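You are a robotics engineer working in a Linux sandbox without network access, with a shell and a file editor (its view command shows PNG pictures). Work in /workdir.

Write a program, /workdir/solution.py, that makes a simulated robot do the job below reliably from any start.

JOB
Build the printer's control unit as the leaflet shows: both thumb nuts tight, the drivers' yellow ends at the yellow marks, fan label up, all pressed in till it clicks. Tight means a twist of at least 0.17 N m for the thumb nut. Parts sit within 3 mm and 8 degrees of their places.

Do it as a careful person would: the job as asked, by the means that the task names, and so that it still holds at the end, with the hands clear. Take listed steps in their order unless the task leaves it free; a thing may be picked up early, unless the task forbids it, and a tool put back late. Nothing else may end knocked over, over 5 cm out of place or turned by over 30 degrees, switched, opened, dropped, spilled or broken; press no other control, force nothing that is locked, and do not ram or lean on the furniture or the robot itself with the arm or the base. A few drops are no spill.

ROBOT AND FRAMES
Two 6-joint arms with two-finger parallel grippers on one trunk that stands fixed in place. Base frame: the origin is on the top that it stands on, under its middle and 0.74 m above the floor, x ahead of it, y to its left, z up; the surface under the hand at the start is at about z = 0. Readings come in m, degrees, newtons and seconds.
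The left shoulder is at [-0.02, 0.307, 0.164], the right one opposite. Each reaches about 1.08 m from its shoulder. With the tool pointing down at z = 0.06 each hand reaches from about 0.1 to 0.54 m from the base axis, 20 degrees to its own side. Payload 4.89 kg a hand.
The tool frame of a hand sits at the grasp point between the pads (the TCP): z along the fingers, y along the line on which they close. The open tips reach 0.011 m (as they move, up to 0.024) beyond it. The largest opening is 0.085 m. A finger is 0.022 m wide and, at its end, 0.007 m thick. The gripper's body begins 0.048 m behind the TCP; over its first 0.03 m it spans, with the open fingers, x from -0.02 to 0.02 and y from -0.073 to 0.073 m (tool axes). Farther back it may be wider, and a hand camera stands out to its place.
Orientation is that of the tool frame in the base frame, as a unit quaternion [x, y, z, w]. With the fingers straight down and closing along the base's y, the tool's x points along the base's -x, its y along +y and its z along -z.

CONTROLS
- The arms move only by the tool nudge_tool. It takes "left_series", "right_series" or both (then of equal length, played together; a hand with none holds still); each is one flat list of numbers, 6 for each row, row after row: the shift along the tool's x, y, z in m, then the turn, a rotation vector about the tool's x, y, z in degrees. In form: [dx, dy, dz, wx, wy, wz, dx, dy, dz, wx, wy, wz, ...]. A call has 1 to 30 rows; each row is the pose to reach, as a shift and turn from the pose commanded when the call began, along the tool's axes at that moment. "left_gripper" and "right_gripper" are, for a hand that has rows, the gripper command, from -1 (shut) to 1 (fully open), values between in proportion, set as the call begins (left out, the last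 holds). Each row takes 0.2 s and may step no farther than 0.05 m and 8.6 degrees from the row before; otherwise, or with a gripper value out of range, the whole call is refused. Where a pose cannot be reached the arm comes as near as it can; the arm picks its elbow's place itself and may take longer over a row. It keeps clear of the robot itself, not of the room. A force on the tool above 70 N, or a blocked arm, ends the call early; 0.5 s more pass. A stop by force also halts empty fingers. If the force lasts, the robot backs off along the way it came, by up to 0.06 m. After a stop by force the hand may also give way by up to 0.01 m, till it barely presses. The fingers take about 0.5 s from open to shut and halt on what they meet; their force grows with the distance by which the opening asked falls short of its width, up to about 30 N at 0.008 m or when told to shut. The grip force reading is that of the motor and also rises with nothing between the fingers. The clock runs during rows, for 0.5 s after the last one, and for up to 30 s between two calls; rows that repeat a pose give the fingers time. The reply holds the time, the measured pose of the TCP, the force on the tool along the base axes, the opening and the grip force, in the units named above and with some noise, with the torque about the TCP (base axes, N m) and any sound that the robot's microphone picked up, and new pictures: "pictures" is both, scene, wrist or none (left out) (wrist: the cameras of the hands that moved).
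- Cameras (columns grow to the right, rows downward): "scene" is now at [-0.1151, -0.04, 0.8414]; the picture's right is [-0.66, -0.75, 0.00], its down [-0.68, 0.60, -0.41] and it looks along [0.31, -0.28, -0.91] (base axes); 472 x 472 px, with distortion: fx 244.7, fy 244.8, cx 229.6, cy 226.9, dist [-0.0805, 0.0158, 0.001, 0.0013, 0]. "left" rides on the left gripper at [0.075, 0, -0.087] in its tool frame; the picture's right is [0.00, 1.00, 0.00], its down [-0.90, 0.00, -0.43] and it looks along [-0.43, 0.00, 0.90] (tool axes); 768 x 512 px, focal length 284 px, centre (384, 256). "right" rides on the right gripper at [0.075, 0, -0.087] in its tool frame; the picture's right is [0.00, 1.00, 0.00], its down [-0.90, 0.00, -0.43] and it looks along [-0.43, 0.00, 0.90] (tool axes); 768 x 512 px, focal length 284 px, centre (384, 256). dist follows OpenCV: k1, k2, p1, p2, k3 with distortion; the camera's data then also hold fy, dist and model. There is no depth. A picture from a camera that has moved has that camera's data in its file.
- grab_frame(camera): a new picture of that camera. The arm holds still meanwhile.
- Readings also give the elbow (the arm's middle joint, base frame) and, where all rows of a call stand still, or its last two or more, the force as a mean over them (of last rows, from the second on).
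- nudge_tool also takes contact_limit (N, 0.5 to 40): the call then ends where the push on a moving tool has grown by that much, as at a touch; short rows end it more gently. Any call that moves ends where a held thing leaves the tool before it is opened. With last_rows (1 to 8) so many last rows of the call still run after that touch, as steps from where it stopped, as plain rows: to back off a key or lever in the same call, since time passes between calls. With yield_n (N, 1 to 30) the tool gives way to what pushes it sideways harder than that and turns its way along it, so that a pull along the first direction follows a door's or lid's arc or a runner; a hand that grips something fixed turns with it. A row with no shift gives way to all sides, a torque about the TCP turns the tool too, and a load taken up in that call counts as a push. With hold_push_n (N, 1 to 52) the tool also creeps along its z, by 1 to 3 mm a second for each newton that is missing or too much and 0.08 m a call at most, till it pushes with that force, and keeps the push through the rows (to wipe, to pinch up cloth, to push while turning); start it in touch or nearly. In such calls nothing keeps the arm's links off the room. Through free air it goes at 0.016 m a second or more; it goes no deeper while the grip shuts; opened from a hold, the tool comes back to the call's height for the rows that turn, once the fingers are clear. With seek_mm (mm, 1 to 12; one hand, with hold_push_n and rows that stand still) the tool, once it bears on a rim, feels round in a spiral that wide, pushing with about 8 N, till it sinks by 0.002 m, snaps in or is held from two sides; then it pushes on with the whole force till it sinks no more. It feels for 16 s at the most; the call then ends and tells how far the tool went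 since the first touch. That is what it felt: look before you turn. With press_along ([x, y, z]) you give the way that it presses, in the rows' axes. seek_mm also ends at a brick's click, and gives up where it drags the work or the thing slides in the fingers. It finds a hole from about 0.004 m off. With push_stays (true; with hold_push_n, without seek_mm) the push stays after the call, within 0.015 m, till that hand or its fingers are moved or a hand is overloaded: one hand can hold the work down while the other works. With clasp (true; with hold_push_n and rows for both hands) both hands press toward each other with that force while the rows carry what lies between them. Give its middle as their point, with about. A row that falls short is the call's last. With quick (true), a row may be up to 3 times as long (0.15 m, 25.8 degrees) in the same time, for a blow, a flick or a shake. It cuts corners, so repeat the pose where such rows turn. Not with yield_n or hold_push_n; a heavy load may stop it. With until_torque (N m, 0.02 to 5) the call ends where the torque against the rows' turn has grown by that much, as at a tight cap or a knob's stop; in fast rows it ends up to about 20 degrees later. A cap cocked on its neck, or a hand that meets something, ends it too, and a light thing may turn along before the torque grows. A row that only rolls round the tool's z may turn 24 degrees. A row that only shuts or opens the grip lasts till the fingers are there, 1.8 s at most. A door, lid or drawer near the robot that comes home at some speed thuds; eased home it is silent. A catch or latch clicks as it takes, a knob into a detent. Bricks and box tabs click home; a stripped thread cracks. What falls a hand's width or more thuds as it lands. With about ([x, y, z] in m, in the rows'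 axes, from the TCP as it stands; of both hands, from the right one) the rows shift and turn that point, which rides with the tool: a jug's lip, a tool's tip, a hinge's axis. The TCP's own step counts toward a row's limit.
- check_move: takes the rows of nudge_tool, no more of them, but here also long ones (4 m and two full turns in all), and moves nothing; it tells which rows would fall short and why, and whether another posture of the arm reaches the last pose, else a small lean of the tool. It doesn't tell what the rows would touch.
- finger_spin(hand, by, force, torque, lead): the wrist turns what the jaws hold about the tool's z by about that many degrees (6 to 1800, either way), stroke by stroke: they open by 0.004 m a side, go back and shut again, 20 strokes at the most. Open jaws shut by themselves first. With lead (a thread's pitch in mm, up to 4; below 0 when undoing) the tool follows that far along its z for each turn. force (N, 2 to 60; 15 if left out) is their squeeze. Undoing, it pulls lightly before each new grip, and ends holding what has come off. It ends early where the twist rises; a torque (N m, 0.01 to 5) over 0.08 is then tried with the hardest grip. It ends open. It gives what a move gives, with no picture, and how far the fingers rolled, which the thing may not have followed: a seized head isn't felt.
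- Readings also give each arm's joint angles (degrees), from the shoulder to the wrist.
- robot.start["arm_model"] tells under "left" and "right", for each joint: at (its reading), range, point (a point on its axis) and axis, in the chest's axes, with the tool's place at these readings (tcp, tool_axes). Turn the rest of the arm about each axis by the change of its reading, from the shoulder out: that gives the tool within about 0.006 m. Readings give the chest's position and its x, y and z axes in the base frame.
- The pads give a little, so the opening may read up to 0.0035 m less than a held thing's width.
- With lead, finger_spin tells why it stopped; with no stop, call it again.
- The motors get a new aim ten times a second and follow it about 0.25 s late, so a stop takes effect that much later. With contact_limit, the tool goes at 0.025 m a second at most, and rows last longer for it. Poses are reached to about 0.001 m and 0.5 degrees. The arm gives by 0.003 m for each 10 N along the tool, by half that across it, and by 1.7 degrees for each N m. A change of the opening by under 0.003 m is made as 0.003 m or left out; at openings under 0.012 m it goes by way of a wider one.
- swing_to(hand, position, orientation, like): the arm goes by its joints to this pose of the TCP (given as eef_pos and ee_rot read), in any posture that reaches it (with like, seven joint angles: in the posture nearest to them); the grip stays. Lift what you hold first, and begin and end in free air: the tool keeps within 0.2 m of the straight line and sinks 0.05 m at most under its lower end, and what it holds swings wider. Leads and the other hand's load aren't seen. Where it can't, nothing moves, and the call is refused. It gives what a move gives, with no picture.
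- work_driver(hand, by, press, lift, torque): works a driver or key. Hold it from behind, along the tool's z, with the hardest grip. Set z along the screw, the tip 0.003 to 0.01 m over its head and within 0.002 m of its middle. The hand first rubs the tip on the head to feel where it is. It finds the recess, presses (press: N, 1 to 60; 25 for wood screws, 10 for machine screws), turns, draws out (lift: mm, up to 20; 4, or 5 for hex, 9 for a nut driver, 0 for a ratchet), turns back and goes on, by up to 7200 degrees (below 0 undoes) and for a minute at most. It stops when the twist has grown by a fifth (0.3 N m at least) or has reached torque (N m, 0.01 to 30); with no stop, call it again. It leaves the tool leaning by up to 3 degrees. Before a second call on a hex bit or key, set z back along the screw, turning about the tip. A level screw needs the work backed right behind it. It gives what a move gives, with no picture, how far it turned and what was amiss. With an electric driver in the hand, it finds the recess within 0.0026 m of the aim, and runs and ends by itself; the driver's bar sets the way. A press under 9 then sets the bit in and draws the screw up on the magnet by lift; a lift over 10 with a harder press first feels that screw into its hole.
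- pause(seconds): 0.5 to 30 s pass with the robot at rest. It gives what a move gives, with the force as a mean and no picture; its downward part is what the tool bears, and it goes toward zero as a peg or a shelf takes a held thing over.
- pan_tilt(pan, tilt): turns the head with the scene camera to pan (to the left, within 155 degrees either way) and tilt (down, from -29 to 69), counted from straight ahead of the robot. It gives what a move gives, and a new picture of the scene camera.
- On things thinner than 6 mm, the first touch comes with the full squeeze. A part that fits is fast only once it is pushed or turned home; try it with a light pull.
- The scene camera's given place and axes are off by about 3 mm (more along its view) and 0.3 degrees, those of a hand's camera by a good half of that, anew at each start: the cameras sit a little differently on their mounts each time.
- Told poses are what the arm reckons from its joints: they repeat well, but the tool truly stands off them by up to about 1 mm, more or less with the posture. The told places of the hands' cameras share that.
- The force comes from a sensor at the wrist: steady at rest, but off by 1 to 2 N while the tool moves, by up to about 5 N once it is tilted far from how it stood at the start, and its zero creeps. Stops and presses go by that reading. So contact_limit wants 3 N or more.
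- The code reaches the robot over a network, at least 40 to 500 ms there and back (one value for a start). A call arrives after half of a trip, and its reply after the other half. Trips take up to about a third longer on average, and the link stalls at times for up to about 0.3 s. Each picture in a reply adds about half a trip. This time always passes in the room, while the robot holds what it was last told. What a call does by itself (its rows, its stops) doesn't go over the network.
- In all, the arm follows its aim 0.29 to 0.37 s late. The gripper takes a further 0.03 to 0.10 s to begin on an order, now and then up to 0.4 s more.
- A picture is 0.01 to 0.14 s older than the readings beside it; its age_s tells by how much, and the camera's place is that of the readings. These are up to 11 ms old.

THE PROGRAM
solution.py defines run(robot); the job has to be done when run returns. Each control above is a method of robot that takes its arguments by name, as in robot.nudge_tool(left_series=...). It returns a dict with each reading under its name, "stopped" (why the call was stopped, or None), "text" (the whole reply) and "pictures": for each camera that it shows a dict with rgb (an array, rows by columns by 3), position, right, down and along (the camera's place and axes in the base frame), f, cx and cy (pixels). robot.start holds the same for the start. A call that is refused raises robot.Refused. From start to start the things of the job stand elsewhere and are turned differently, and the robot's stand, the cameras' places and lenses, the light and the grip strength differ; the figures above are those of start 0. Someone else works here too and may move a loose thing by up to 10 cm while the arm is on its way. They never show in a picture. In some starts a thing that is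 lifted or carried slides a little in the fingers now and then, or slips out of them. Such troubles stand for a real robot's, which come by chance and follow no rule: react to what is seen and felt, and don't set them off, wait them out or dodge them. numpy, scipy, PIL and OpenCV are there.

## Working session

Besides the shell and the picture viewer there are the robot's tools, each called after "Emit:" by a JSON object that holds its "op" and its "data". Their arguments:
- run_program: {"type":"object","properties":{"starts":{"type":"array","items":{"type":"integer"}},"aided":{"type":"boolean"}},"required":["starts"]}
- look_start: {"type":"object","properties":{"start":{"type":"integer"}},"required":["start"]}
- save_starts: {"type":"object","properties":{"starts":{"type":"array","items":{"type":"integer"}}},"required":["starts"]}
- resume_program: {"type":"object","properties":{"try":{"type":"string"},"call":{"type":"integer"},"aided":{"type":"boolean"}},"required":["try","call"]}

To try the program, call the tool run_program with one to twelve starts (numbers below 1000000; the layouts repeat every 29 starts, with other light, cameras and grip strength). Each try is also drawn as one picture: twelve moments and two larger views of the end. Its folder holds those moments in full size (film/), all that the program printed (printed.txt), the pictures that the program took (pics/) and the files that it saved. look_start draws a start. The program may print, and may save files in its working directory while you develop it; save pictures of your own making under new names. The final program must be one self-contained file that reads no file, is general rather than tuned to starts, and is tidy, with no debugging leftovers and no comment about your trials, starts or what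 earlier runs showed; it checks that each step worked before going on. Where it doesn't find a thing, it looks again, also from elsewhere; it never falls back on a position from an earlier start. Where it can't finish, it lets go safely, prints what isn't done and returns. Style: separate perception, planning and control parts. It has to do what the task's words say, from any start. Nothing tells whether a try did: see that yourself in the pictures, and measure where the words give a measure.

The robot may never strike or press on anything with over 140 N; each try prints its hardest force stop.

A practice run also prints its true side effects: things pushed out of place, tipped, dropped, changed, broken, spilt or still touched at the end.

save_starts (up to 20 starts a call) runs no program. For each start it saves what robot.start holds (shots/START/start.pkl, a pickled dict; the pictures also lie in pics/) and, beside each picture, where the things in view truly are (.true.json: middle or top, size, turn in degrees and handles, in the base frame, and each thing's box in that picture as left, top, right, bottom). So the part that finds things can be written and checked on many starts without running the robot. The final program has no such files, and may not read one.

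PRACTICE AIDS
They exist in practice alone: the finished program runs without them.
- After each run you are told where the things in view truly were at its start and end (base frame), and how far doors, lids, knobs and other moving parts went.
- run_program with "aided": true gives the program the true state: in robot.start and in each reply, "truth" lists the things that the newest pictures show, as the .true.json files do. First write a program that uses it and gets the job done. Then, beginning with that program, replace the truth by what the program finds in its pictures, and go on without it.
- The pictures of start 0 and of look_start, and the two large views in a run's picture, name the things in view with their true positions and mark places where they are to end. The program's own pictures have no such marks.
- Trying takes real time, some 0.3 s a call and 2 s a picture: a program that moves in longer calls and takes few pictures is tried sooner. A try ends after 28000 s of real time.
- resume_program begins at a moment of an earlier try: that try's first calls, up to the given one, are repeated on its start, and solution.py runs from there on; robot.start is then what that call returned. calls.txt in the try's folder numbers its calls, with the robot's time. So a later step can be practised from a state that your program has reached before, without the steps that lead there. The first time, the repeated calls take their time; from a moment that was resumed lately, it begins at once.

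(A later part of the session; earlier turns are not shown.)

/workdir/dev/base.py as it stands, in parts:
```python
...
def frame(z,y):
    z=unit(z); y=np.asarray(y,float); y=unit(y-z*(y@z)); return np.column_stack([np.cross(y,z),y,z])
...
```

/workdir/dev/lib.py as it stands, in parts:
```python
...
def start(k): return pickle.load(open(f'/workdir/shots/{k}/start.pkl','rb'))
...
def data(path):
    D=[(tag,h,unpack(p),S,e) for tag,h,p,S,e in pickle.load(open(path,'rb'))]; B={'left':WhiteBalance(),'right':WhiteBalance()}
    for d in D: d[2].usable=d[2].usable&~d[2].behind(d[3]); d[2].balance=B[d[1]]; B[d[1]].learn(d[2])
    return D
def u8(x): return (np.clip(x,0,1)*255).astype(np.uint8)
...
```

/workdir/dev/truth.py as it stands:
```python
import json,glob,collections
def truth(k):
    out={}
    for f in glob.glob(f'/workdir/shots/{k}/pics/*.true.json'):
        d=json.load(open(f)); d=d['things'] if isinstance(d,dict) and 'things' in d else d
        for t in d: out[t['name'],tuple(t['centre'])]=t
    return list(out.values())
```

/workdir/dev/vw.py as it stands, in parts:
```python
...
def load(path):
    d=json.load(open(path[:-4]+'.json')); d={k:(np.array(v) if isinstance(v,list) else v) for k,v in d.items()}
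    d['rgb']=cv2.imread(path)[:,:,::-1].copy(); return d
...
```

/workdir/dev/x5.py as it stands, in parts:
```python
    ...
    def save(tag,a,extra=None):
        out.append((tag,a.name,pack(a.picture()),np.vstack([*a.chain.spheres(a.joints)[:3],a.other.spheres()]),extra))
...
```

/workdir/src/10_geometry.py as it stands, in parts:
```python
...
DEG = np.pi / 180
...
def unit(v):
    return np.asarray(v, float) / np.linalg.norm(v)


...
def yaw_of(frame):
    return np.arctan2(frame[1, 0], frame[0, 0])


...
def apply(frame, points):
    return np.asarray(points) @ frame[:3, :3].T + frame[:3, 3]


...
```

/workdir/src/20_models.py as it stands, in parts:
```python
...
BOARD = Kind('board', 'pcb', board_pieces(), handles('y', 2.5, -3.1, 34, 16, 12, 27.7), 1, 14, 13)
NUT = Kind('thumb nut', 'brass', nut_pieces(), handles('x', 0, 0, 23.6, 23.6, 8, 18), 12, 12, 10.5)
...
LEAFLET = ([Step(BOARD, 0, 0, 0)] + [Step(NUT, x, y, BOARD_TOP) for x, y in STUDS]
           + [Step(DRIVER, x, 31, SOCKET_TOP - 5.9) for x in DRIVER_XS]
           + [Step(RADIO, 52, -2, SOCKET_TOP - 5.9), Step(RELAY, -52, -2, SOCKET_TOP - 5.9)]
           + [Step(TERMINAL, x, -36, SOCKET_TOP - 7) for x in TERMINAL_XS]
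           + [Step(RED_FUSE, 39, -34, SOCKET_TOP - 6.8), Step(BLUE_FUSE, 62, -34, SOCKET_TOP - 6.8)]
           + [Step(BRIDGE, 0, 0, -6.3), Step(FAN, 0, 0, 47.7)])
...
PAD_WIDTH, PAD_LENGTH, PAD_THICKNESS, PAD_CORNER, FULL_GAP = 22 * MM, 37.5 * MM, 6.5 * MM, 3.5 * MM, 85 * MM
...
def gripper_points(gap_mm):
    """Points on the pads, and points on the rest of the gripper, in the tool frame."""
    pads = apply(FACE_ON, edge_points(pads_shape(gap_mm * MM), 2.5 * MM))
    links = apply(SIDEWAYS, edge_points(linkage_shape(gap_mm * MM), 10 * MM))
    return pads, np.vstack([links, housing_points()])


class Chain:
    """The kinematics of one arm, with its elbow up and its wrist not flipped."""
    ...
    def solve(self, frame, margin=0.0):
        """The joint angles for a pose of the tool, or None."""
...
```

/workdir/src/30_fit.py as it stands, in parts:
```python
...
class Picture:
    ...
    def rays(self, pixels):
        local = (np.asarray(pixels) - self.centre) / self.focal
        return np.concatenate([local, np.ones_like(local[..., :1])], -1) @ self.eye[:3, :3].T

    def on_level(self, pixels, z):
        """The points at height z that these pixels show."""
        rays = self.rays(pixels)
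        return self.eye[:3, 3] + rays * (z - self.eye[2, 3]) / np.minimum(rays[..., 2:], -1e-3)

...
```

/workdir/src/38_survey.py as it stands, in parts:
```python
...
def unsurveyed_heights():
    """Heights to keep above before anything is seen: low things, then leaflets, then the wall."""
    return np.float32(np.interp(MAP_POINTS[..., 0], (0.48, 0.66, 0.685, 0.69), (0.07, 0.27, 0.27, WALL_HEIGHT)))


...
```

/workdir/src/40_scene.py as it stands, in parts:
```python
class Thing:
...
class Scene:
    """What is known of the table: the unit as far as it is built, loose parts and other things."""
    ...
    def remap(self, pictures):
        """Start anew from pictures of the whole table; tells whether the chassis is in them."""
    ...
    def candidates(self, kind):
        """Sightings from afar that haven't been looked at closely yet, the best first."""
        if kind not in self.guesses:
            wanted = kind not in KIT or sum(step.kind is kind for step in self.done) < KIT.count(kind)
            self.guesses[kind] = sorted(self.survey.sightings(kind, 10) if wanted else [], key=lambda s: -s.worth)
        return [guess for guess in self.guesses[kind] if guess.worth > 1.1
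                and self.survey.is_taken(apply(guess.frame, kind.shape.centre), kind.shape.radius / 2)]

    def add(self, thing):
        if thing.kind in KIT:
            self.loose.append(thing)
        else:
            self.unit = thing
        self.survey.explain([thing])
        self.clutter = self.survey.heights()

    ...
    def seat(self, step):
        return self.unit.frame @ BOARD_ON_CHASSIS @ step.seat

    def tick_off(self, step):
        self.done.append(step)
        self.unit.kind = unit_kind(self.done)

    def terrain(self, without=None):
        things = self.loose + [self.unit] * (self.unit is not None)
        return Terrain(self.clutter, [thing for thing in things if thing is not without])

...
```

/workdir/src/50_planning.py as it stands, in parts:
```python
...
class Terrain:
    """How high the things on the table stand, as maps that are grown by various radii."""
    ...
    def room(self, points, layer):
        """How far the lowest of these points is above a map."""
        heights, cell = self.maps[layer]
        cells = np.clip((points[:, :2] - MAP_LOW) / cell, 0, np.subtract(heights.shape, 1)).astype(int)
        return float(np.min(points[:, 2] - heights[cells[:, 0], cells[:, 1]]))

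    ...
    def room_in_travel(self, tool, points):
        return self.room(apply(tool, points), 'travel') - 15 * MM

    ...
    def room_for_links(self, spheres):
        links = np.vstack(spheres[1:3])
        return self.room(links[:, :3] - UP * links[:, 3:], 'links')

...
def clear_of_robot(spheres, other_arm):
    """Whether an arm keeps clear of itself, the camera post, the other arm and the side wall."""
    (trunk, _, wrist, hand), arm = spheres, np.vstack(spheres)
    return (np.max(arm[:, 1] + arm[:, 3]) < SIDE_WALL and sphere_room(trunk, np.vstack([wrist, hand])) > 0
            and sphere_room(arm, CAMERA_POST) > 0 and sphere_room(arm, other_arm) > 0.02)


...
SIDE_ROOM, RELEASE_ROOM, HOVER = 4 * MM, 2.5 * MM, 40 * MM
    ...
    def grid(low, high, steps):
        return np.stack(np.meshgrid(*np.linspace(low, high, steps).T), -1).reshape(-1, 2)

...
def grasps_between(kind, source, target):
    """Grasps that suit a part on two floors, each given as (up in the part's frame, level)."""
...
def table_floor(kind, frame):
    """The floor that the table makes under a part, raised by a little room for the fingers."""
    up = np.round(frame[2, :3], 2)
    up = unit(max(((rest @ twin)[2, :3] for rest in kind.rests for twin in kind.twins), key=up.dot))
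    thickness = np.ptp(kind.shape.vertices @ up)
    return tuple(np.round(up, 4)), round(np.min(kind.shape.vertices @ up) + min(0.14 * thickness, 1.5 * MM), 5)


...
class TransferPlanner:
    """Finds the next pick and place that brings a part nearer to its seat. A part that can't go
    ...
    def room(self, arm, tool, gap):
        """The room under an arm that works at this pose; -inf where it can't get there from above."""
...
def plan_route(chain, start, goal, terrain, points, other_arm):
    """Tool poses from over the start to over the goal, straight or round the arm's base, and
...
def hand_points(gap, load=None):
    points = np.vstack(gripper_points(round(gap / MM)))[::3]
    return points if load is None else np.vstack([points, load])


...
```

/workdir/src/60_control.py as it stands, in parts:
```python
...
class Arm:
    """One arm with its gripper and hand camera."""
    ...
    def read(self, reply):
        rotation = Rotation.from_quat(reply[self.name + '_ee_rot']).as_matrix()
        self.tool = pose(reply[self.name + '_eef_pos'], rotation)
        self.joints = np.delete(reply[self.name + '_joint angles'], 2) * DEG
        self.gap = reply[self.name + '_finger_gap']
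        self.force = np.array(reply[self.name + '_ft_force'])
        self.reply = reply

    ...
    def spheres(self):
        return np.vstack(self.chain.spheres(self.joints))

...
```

View /workdir/runs/010_start3/film.png

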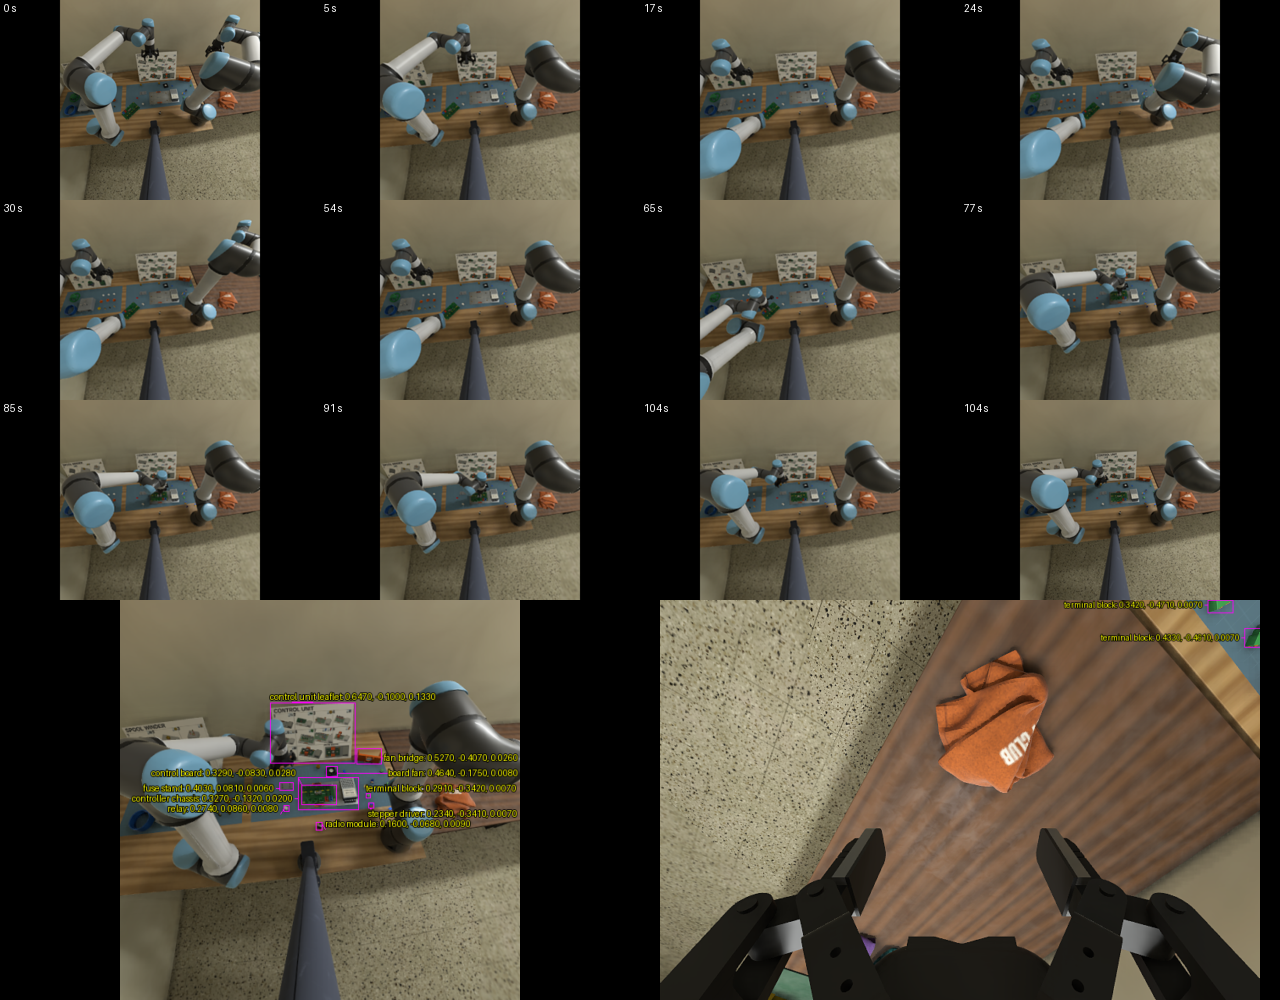

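```bash
cd /workdir; cat dev/lib.py dev/vw.py | cut -c1-200; cat dev/t37.py | cut -c1-250; grep -n -A14 '^#23\|^#24' runs/010_start3/calls.log | cut -c1-260
```

```text
import sys,json,glob,time,pickle,os
sys.path.insert(0,'/workdir/dev')
import vw
from truth import truth
for _f in sorted(glob.glob('/workdir/src/*.py')): exec(compile(open(_f).read(),_f,'exec'))
np.set_printoptions(precision=3,suppress=True,linewidth=170)
def start(k): return pickle.load(open(f'/workdir/shots/{k}/start.pkl','rb'))
def unpack(t): return Picture(t[0].astype(np.float32)/255,t[1],t[2],t[3],t[4])
def data(path):
    D=[(tag,h,unpack(p),S,e) for tag,h,p,S,e in pickle.load(open(path,'rb'))]; B={'left':WhiteBalance(),'right':WhiteBalance()}
    for d in D: d[2].usable=d[2].usable&~d[2].behind(d[3]); d[2].balance=B[d[1]]; B[d[1]].learn(d[2])
    return D
def u8(x): return (np.clip(x,0,1)*255).astype(np.uint8)
CHASSIS=unit_kind([])
KINDS={k.name:k for k in (CHASSIS,BOARD,NUT,DRIVER,RADIO,RELAY,TERMINAL,RED_FUSE,BLUE_FUSE,BRIDGE,FAN)}
def tile(p,shape,frame,size=150,text='',margin=1.25,edges=True):
    l,t,r,b=p.window(shape,frame,2,clip=False); h=int(max(r-l,b-t)*margin/2)+2; cu,cv=(l+r)//2,(t+b)//2
    w=(cu-h,cv-h,cu+h,cv+h); f=max(1,int(np.ceil(size/(2*h))))
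    M=np.array([[f,0,-w[0]*f+(f-1)/2],[0,f,-w[1]*f+(f-1)/2]],float)
    im=cv2.warpAffine(u8(p.rgb**0.8),M,(2*h*f,2*h*f),flags=cv2.INTER_CUBIC)
    if edges:
        sh,_=p.draw(shape,frame,w,f); e=(sh!=np.roll(sh,1,0))|(sh!=np.roll(sh,1,1))
        im[e]=(im[e]*0.45+np.array([255,0,255])*0.55).astype(np.uint8)
    im=cv2.resize(im,(size,size),interpolation=cv2.INTER_AREA)
    cv2.putText(im,text,(2,10),0,0.35,(255,255,0),1); return im
import cv2,numpy as np,json,sys,glob
def load(path):
    d=json.load(open(path[:-4]+'.json')); d={k:(np.array(v) if isinstance(v,list) else v) for k,v in d.items()}
    d['rgb']=cv2.imread(path)[:,:,::-1].copy(); return d
def proj(c,P):
    P=np.asarray(P,float)-c['position']; z=P@c['along']
    return np.stack([c['cx']+c['f']*(P@c['right'])/z,c['cy']+c['f']*(P@c['down'])/z],-1)
def crop(c,P,half,scale):
    u,v=proj(c,P); 
    M=np.array([[scale,0,-(u-half)*scale],[0,scale,-(v-half)*scale]])
    return cv2.warpAffine(c['rgb'],M,(int(2*half*scale),)*2,flags=cv2.INTER_CUBIC)
def ortho(c,centre,yaw,w,h,res,z):
    a=np.radians(yaw); ex=np.array([np.cos(a),np.sin(a),0]); ey=np.array([-np.sin(a),np.cos(a),0])
    X,Y=np.meshgrid(np.arange(-w/2,w/2,res),np.arange(h/2,-h/2,-res))
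    P=np.array([centre[0],centre[1],z])+X[...,None]*ex+Y[...,None]*ey
    uv=proj(c,P).astype(np.float32)
    return cv2.remap(c['rgb'],uv[...,0],uv[...,1],cv2.INTER_CUBIC)
def save(name,im,gamma=1.0):
    if gamma!=1: im=(255*(im/255.)**gamma).astype(np.uint8)
    cv2.imwrite('/workdir/v/'+name+'.png',np.ascontiguousarray(im[:,:,::-1]))
def grid(ims,n):
    ims=list(ims)
    while len(ims)%n: ims.append(np.zeros_like(ims[0]))
    return np.vstack([np.hstack(ims[i:i+n]) for i in range(0,len(ims),n)])
exec(open('/workdir/dev/lib.py').read())
class R:
    def __init__(s,k): s.start=start(k); s.Refused=Exception
for k in (0,1,3,2,7):
    r=R(k); arms={h:Arm(r,h) for h in('left','right')}; arms['left'].other=arms['right']; arms['right'].other=arms['left']
    a=arms['left']; print(k,'park y max',np.max(a.parked[:,1]+a.parked[:,3]).round(3),a.chain.tool(a.park_joints)[:3,3],clear_of_robot(a.chain.spheres(a.park_joints),a.other.parked),clear_of_robot(a.other.chain.spheres(a.other.park_joints),a.parked),
    t=time.time(); D=data(glob.glob(f'/workdir/runs/00[89]_start{k}/data.pkl')[0]); sc=Scene(); print(sc.remap([d[2] for d in D if d[0]=='survey']),[x.kind.name for x in sc.loose],round(time.time()-t,1))
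    for st in LEAFLET[:1]+LEAFLET[2:4]+LEAFLET[7:11]+LEAFLET[13:]:
        while LEAFLET[len(sc.done)] is not st: sc.tick_off(LEAFLET[len(sc.done)])
        th=[x for x in sc.loose if x.kind is st.kind]
        if not th:
            c=sc.candidates(st.kind)
            if not c: print('   none',st.kind.name); continue
            th=[Thing(st.kind,c[0].frame)]; sc.add(th[0])
        th=th[0]; t=time.time()
        P=TransferPlanner(list(arms.values()),sc.terrain(th),st.kind,sc.seat(st)); tr=next(P.transfers(th.frame),None)
        print('  ',st.kind.name,th.centre,th.frame[2,:3].round(1),tr and (tr.arm.name,tr.final,round(tr.short*1e3,1),'lean',round(lean_of(th.frame@tr.grasp.frame)/DEG),round(lean_of(tr.target@tr.grasp.frame)/DEG),'area',round(tr.grasp.area*1e6),round
        sc.loose.remove(th)
    if k==1: break
343:#23 nudge_tool {'left_series': '10 rows [-0.0008, -0.0, 0.017, -0.1291, -0.154, 0.0349]', 'contact_limit': 6} wall 4.0 total 93
344-    clock: 88.0
345-    left_eef_pos: [0.3251, -0.0867, 0.0576]
346-    left_ee_rot: [0.716, 0.698, 0.011, -0.01]
347-    left_ft_force: [-0.5, 0.1, 0.6]
348-    left_torque: [-0.06, -0.1, 0.01]
349-    left_finger_gap: 0.0161
350-    left_grasp_force: 42.9
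351-    right_eef_pos: [0.1588, -0.8333, 0.3164]
352-    right_ee_rot: [0.462, 0.887, -0.002, -0.001]
353-    right_ft_force: [-0.5, 0.7, 0.6]
354-    right_torque: [-0.1, -0.08, 0.02]
355-    right_finger_gap: 0.0853
356-    right_grasp_force: 0.1
357-    stopped in row 10 (left hand): the force on the tool changed by as much as was asked; the commanded pose now lies on the row's line, as far along as the tool got
358:#24 nudge_tool {'left_series': '8 rows [0.0, 0.0, 0.0, 0.0, 0.0, 0.0]', 'hold_push_n': 8, 'press_along': [-0.029709593522924647, -0.0010359160907966423, 0.9995580357991004]} wall 3.7 total 96
359-    clock: 90.5
360-    left_eef_pos: [0.3257, -0.087, 0.0576]
361-    left_ee_rot: [0.716, 0.698, 0.009, -0.009]
362-    left_ft_force: [-0.4, 0.8, 5.5]
363-    left_mean force: [-1.06, 0.87, 6.37]
364-    left_torque: [0.2, 0.12, 0.05]
365-    left_finger_gap: 0.0161
366-    left_grasp_force: 42.2
367-    right_eef_pos: [0.1587, -0.8333, 0.3164]
368-    right_ee_rot: [0.462, 0.887, -0.002, -0.001]
369-    right_ft_force: [0.0, 0.8, 0.5]
370-    right_mean force: [-0.19, 0.6, 0.44]
371-    right_torque: [-0.11, 0.0, 0.02]
372-    right_finger_gap: 0.0853
```

```bash
cd /workdir; ls -la --time-style=full-iso runs/009_start*/calls.log | awk '{print $7,$9}'; for k in 2 3 4; do grep '^#' runs/009_start$k/calls.log | tail -1 | awk '{print $NF}'; done; ls shots | tr '\n' ' '
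cat > dev/t40.py <<'E'
exec(open('/workdir/dev/lib.py').read())
class R:
    def __init__(s,k): s.start=start(k); s.Refused=Exception
T=Terrain(unsurveyed_heights(),[])
for k in sorted(int(x) for x in os.listdir('/workdir/shots')):
    s=start(k); out=[]
    ch={h:Chain(h,s) for h in('left','right')}; q={h:np.delete(s[h+'_joint angles'],2)*DEG for h in ch}
    for h,o in(('left','right'),('right','left')):
        tool=ch[h].tool(q[h]); park=ch[h].tool(np.array(Arm.PARKED[h])*DEG)
        r=plan_route(ch[h],tool,park,T,hand_points(FULL_GAP),np.vstack(ch[o].spheres(q[o])))
        out.append((h,tool[:3,3].round(2).tolist(),np.round(q[h]/DEG).tolist() if r is None else '',r is not None,round(T.room_in_travel(tool,hand_points(FULL_GAP)),2)))
    print(k,out)
E
OMP_NUM_THREADS=1 python dev/t40.py
```

```text
02:30:41.221485611 runs/009_start10/calls.log
02:31:10.445484299 runs/009_start2/calls.log
02:31:14.981484095 runs/009_start3/calls.log
02:31:13.337484169 runs/009_start4/calls.log
02:30:41.009485621 runs/009_start6/calls.log
02:30:46.825485359 runs/009_start7/calls.log
02:31:10.753484285 runs/009_start8/calls.log
02:30:35.577485865 runs/009_start9/calls.log
49
57
53
0 1 10 11 12 13 14 15 16 17 18 19 2 20 21 22 23 24 25 26 27 28 3 4 5 6 7 8 9 0 [('left', [0.55, -0.09, 0.28], '', True, 0.07), ('right', [0.21, -0.92, 0.26], '', True, 0.16)]
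1 [('left', [0.55, 0.09, 0.33], '', True, 0.12), ('right', [0.62, -0.45, 0.28], [-16.0, 8.0, 91.0, 99.0, 90.0, -16.0], False, -0.65)]
2 [('left', [0.56, -0.02, 0.31], '', True, 0.1), ('right', [0.21, -0.93, 0.33], '', True, 0.24)]
3 [('left', [0.56, -0.03, 0.31], '', True, 0.09), ('right', [0.53, -0.58, 0.32], '', True, 0.14)]
4 [('left', [0.56, -0.05, 0.32], '', True, 0.11), ('right', [0.21, -0.91, 0.32], '', True, 0.22)]
5 [('left', [0.47, -0.05, 0.26], '', True, 0.14), ('right', [0.51, -0.54, 0.27], '', True, 0.11)]
6 [('left', [0.47, -0.03, 0.25], '', True, 0.12), ('right', [0.21, -0.92, 0.34], '', True, 0.24)]
7 [('left', [0.39, -0.02, 0.35], '', True, 0.25), ('right', [0.46, -0.47, 0.32], '', True, 0.21)]
8 [('left', [0.47, -0.05, 0.25], '', True, 0.13), ('right', [0.29, -0.77, 0.34], '', True, 0.24)]
9 [('left', [0.39, -0.05, 0.34], '', True, 0.25), ('right', [0.21, -0.91, 0.35], '', True, 0.25)]
10 [('left', [0.39, -0.02, 0.35], '', True, 0.25), ('right', [0.21, -0.92, 0.25], '', True, 0.16)]
11 [('left', [0.39, -0.05, 0.35], '', True, 0.26), ('right', [0.3, -0.77, 0.36], '', True, 0.26)]
12 [('left', [0.56, -0.02, 0.32], '', True, 0.1), ('right', [0.35, -0.9, 0.36], '', True, 0.26)]
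13 [('left', [0.39, -0.02, 0.34], '', True, 0.25), ('right', [0.54, -0.52, 0.3], '', True, 0.11)]
14 [('left', [0.62, -0.02, 0.27], [27.0, 30.0, 64.0, 94.0, 90.0, 27.0], False, -0.66), ('right', [0.35, -0.9, 0.28], '', True, 0.19)]
15 [('left', [0.47, -0.09, 0.27], '', True, 0.16), ('right', [0.32, -0.79, 0.34], '', True, 0.24)]
16 [('left', [0.47, -0.07, 0.28], '', True, 0.16), ('right', [0.47, -0.55, 0.31], '', True, 0.19)]
17 [('left', [0.47, -0.02, 0.26], '', True, 0.13), ('right', [0.4, -0.51, 0.3], '', True, 0.21)]
18 [('left', [0.47, -0.02, 0.3], '', True, 0.17), ('right', [0.51, -0.53, 0.25], '', True, 0.09)]
19 [('left', [0.56, -0.01, 0.31], '', True, 0.09), ('right', [0.21, -0.92, 0.3], '', True, 0.2)]
20 [('left', [0.47, -0.04, 0.27], '', True, 0.15), ('right', [0.46, -0.58, 0.29], '', True, 0.18)]
21 [('left', [0.56, -0.02, 0.31], '', True, 0.09), ('right', [0.29, -0.77, 0.26], '', True, 0.17)]
22 [('left', [0.56, -0.01, 0.31], '', True, 0.09), ('right', [0.35, -0.9, 0.3], '', True, 0.2)]
23 [('left', [0.56, -0.07, 0.31], '', True, 0.1), ('right', [0.21, -0.92, 0.25], '', True, 0.15)]
24 [('left', [0.47, -0.07, 0.28], '', True, 0.16), ('right', [0.3, -0.78, 0.28], '', True, 0.18)]
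25 [('left', [0.56, -0.03, 0.3], '', True, 0.09), ('right', [0.35, -0.89, 0.28], '', True, 0.18)]
26 [('left', [0.39, -0.04, 0.34], '', True, 0.24), ('right', [0.21, -0.92, 0.26], '', True, 0.16)]
27 [('left', [0.47, -0.06, 0.28], '', True, 0.16), ('right', [0.21, -0.91, 0.27], '', True, 0.17)]
28 [('left', [0.56, -0.02, 0.31], '', True, 0.09), ('right', [0.5, -0.58, 0.28], '', True, 0.13)]
```

```bash
cd /workdir; cat > dev/t41.py <<'E'
exec(open('/workdir/dev/lib.py').read())
class R:
    def __init__(s,k): s.start=start(k); s.Refused=Exception
k=3
r=R(k); arms={h:Arm(r,h) for h in('left','right')}; arms['left'].other=arms['right']; arms['right'].other=arms['left']
D=data(glob.glob(f'/workdir/runs/00[89]_start{k}/data.pkl')[0]); sc=Scene(); print(sc.remap([d[2] for d in D if d[0]=='survey']))
sc.loose=[t for t in sc.loose if t.kind is not BOARD]; sc.tick_off(LEAFLET[0])
print([(c.frame[:3,3],c.worth) for c in sc.candidates(NUT)])
th=Thing(NUT,sc.candidates(NUT)[0].frame); sc.add(th)
T=sc.terrain(th); P=TransferPlanner(list(arms.values()),T,NUT,sc.seat(LEAFLET[1]))
gs=grasps_between(NUT,table_floor(NUT,th.frame),((0,0,1),NUT.floor)); print(len(gs))
for g in gs:
    print(g.frame[:3,3]*1e3,g.frame[:3,2],round(g.area*1e6),[round(P.room(a,th.frame@g.frame,g.width+2*SIDE_ROOM)*1e3,1) for a in arms.values()],
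      [round(P.room(arms['left'],P.seat@tw@g.frame,g.width+2*RELEASE_ROOM)*1e3,1) for tw in NUT.twins])
E
OMP_NUM_THREADS=1 python dev/t41.py
```

```text
True
[(array([0.507, 0.1  , 0.018]), np.float64(2.102651415264372)), (array([0.126, 0.457, 0.012]), np.float64(1.800206280391603)), (array([ 0.502, -0.108,  0.018]), np.float64(1.746418729099591)), (array([ 0.351, -0.343,  0.012]), np.float64(1.5217411714489084)), (array([ 0.149, -0.056,  0.006]), np.float64(1.4109750170649997)), (array([0.102, 0.348, 0.006]), np.float64(1.2623031594071308)), (array([0.284, 0.368, 0.006]), np.float64(1.248791390044775)), (array([ 0.076, -0.489,  0.012]), np.float64(1.2307363504567688)), (array([0.278, 0.416, 0.006]), np.float64(1.2159269622477615)), (array([0.272, 0.463, 0.006]), np.float64(1.1897259191481557))]
0
```

```bash
cd /workdir; sed -i 's/^th=Thing(NUT,sc.candidates(NUT)\[0\].frame)/th=Thing(NUT,flat_pose(0.505,0.0999,0,-28*DEG))/' dev/t41.py; OMP_NUM_THREADS=1 python dev/t41.py | tail -n +3
```

```text
10
[ 0.     0.396 34.699] [ 0.  0. -1.] 159 [-inf, -inf] [5.2, 2.4, 5.2, 10.5, 10.5, 5.2, 5.2, 2.4, 5.2, 10.5, 10.5, 3.5]
[ 0.     0.396 34.699] [ 0.  0. -1.] 159 [-inf, -inf] [5.2, 2.4, 5.2, 10.5, 10.5, 5.2, 5.2, 2.4, 5.2, 10.5, 10.5, 3.5]
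[ 0.    -7.865 35.97 ] [ 0.     0.342 -0.94 ] 107 [-inf, -inf] [7.6, 2.5, 4.9, 10.6, 10.6, 4.6, 4.9, 7.6, 10.6, 10.6, 13.6, 10.3]
[ 0.    -7.865 35.97 ] [ 0.     0.342 -0.94 ] 107 [-inf, -inf] [7.6, 2.5, 4.9, 10.6, 10.6, -inf, 4.9, 7.6, 10.6, 10.6, 13.6, 10.3]
[ 0.     7.865 35.97 ] [ 0.    -0.342 -0.94 ] 107 [-inf, -inf] [4.9, 7.6, 10.6, 10.6, 13.6, 10.3, 7.6, 2.5, 4.9, 10.6, 10.6, -inf]
[ 0.     7.865 35.97 ] [ 0.    -0.342 -0.94 ] 107 [-inf, -inf] [4.9, 7.6, 10.6, 10.6, 13.6, 10.3, 7.6, 2.5, 4.9, 10.6, 10.6, 4.6]
[  0.    -11.872  35.24 ] [ 0.     0.574 -0.819] 82 [-inf, -inf] [9.1, 2.4, 4.5, 10.5, 10.5, 4.6, 4.5, 9.1, 10.5, 10.5, 14.7, 13.7]
[  0.    -11.872  35.24 ] [ 0.     0.574 -0.819] 82 [-inf, -inf] [9.1, 2.4, 4.5, 10.5, -inf, -inf, 4.5, 9.1, 10.5, 10.5, 14.7, 13.7]
[ 0.    11.872 35.24 ] [ 0.    -0.574 -0.819] 82 [-inf, -inf] [4.5, 9.1, 10.5, 10.5, 14.7, 13.7, 9.1, 2.4, 4.5, 10.5, -inf, -inf]
[ 0.    11.872 35.24 ] [ 0.    -0.574 -0.819] 82 [-inf, -inf] [4.5, 9.1, 10.5, 10.5, 14.7, 13.7, 9.1, 2.4, 4.5, 10.5, 10.5, 4.6]
```

```bash
cd /workdir; cat >> dev/t41.py <<'E'
a=arms['left']
for tw in NUT.twins:
    tool=th.frame@tw@gs[0].frame; q=a.chain.solve(tool,6*DEG); pads,body=gripper_points(32)
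    print(round(yaw_of(tool)/DEG),q is not None and (round(T.room(apply(tool,pads),'pads'),4),round(T.room(apply(tool,body),'body'),4),round(T.room_for_links(a.chain.spheres(q)),3),clear_of_robot(a.chain.spheres(q),a.other.parked)))
def hm(T,name):
    im=cv2.applyColorMap(np.uint8(np.clip(np.sqrt(T.coarse/0.3),0,1)*255),cv2.COLORMAP_JET)[...,::-1][::-1,::-1]
    vw.save(name,cv2.resize(im,None,fx=3,fy=3,interpolation=cv2.INTER_NEAREST))
hm(T,'a')
E
OMP_NUM_THREADS=1 python dev/t41.py | tail -n 12
```

```text
62 (0.0112, -0.2258, -0.053, np.True_)
92 (0.0112, -0.2258, -0.053, np.True_)
122 (0.0112, -0.1583, -0.053, np.True_)
152 (0.0112, -0.1583, -0.053, np.True_)
-178 (0.0112, -0.1583, -0.053, np.True_)
-148 (0.0112, -0.1951, -0.053, np.True_)
-118 (0.0112, -0.2258, -0.053, np.True_)
-88 (0.0112, -0.2258, -0.053, np.True_)
-58 (0.0112, -0.1602, -0.053, np.True_)
-28 False
2 (0.0112, -0.1602, -0.053, np.True_)
32 (0.0112, -0.204, -0.053, np.True_)
```

View /workdir/v/a.png

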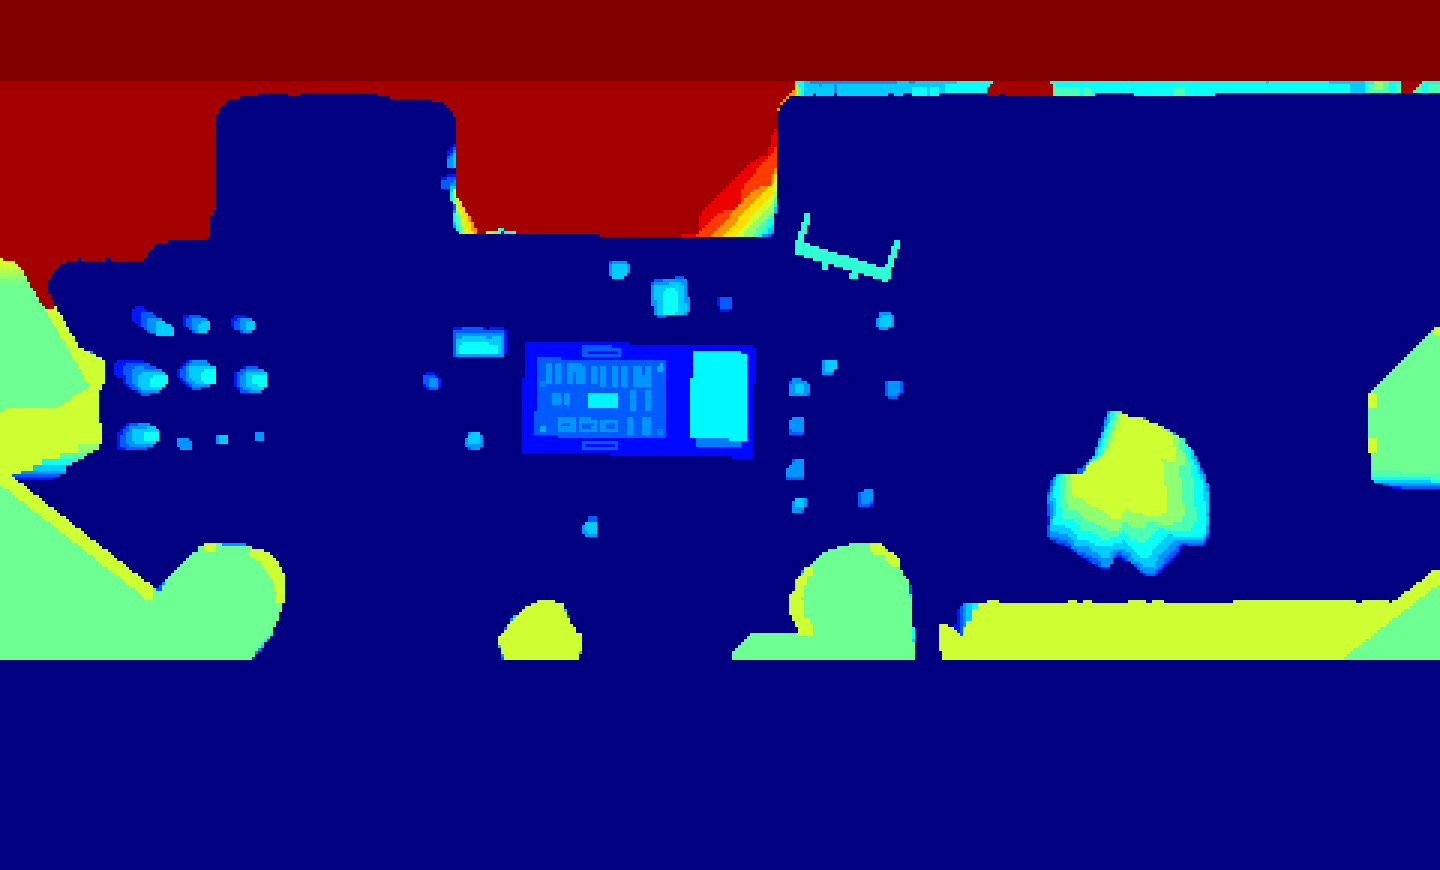

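```bash
cd /workdir; python - <<'E'
import json,glob
for k in range(29):
    seen={}
    for f in glob.glob(f'shots/{k}/pics/*.true.json')+glob.glob(f'shots/{k}/*.true.json'):
        d=json.load(open(f)); d=d if isinstance(d,list) else d.get('things',d)
        for t in d:
            if 'leaflet' in t['name']: seen[t['name']]={a:b for a,b in t.items() if a not in('box','name')}
    if k<29: print(k,seen)
E
```

```text
0 {}
1 {'control unit leaflet': {'centre': [0.595, -0.048, 0.133], 'size': [0.42, 0.193, 0.265], 'yaw': -90.0, 'tilt': 0, 'foot_top_z': [0.0, 0.265]}}
2 {}
3 {'control unit leaflet': {'centre': [0.647, -0.1, 0.133], 'size': [0.42, 0.193, 0.265], 'yaw': -91.0, 'tilt': 0, 'foot_top_z': [0.0, 0.265]}}
4 {}
5 {'control unit leaflet': {'centre': [0.596, -0.168, 0.133], 'size': [0.42, 0.193, 0.265], 'yaw': -90.0, 'tilt': 0, 'foot_top_z': [0.0, 0.265]}}
6 {}
7 {}
8 {}
9 {}
10 {}
11 {}
12 {}
13 {}
14 {}
15 {}
16 {'control unit leaflet': {'centre': [0.592, -0.064, 0.133], 'size': [0.42, 0.193, 0.265], 'yaw': -90.0, 'tilt': 0, 'foot_top_z': [0.0, 0.265]}}
17 {}
18 {}
19 {}
20 {}
21 {}
22 {}
23 {}
24 {}
25 {}
26 {}
27 {}
28 {'control unit leaflet': {'centre': [0.572, -0.063, 0.133], 'size': [0.42, 0.193, 0.265], 'yaw': -88.0, 'tilt': 0, 'foot_top_z': [0.0, 0.265]}}
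```

```bash
cd /workdir; cat > dev/t42.py <<'E'
exec(open('/workdir/dev/lib.py').read())
D=data('/workdir/runs/009_start3/data.pkl'); S=[d for d in D if d[0]=='survey']
ims=[cv2.resize(u8(d[2].rgb**0.8),(576,384)) for d in (S[0],S[1],S[3],S[4])]
vw.save('a',vw.grid(ims,2))
E
OMP_NUM_THREADS=1 python dev/t42.py
```

```text
(no output)
```

View /workdir/v/a.png

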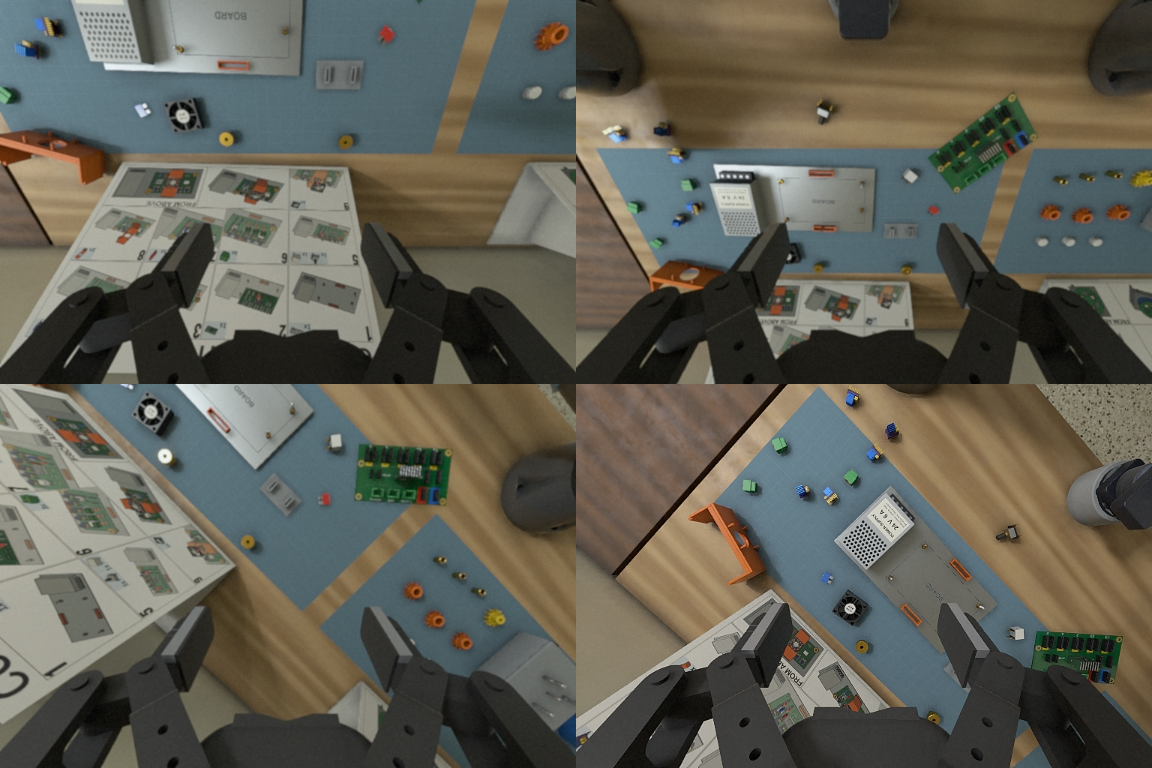

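```bash
cd /workdir; cat >> dev/t42.py <<'E'
def on_y(p,px,y):
    r=p.rays(np.array(px,float)*768/576); return p.eye[:3,3]+r*(y-p.eye[1,3])/r[1]
print(S[3][2].on_level(np.array([235,567-384.])*768/576,0), S[0][2].on_level(np.array([350,168.])*768/576,0))
y=S[3][2].on_level(np.array([235,567-384.])*768/576,0)[1]
for px in ((235,567-384),(120,645-384),(0,722-384)): print(on_y(S[3][2],px,y))
E
OMP_NUM_THREADS=1 python dev/t42.py
```

```text
[0.559 0.114 0.   ] [0.56  0.119 0.   ]
[0.559 0.114 0.   ]
[0.655 0.114 0.202]
[0.68  0.114 0.28 ]
```

```bash
cd /workdir; ls runs/010_start3/pics | tr '\n' ' '; cat > dev/t43.py <<'E'
exec(open('/workdir/dev/lib.py').read())
for k in (0,1):
    D=data(f'/workdir/runs/008_start{k}/data.pkl'); print([d[0] for d in D])
E
OMP_NUM_THREADS=1 python dev/t43.py; python - <<'E'
import cv2,glob,numpy as np
f=sorted(glob.glob('/workdir/runs/010_start3/T*unit.jpg')); ims=[cv2.imread(x) for x in f]
cv2.imwrite('/workdir/v/a.png',np.vstack([np.hstack(ims[:2]),np.hstack(ims[2:4])]))
E
```

```text
000_left.json 000_left.png 000_right.json 000_right.png 000_scene.json 000_scene.png 002_left.json 002_left.png 004_left.json 004_left.png 005_left.json 005_left.png 007_left.json 007_left.png 010_right.json 010_right.png 011_right.json 011_right.png 013_right.json 013_right.png 014_right.json 014_right.png 016_right.json 016_right.png 017_right.json 017_right.png 021_left.json 021_left.png 029_left.json 029_left.png 031_left.json 031_left.png 039_left.json 039_left.png 041_left.json 041_left.png ['survey', 'survey', 'survey', 'survey', 'survey', 'survey', 'survey', 'survey', 'survey', 'close', 'close', 'close', 'close', 'close', 'close', 'close', 'close', 'close', 'close', 'close']
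['survey', 'survey', 'survey', 'survey', 'survey', 'survey', 'survey', 'survey', 'survey', 'close', 'close', 'close', 'close', 'close', 'close', 'close', 'close', 'close', 'close', 'close', 'close']
```

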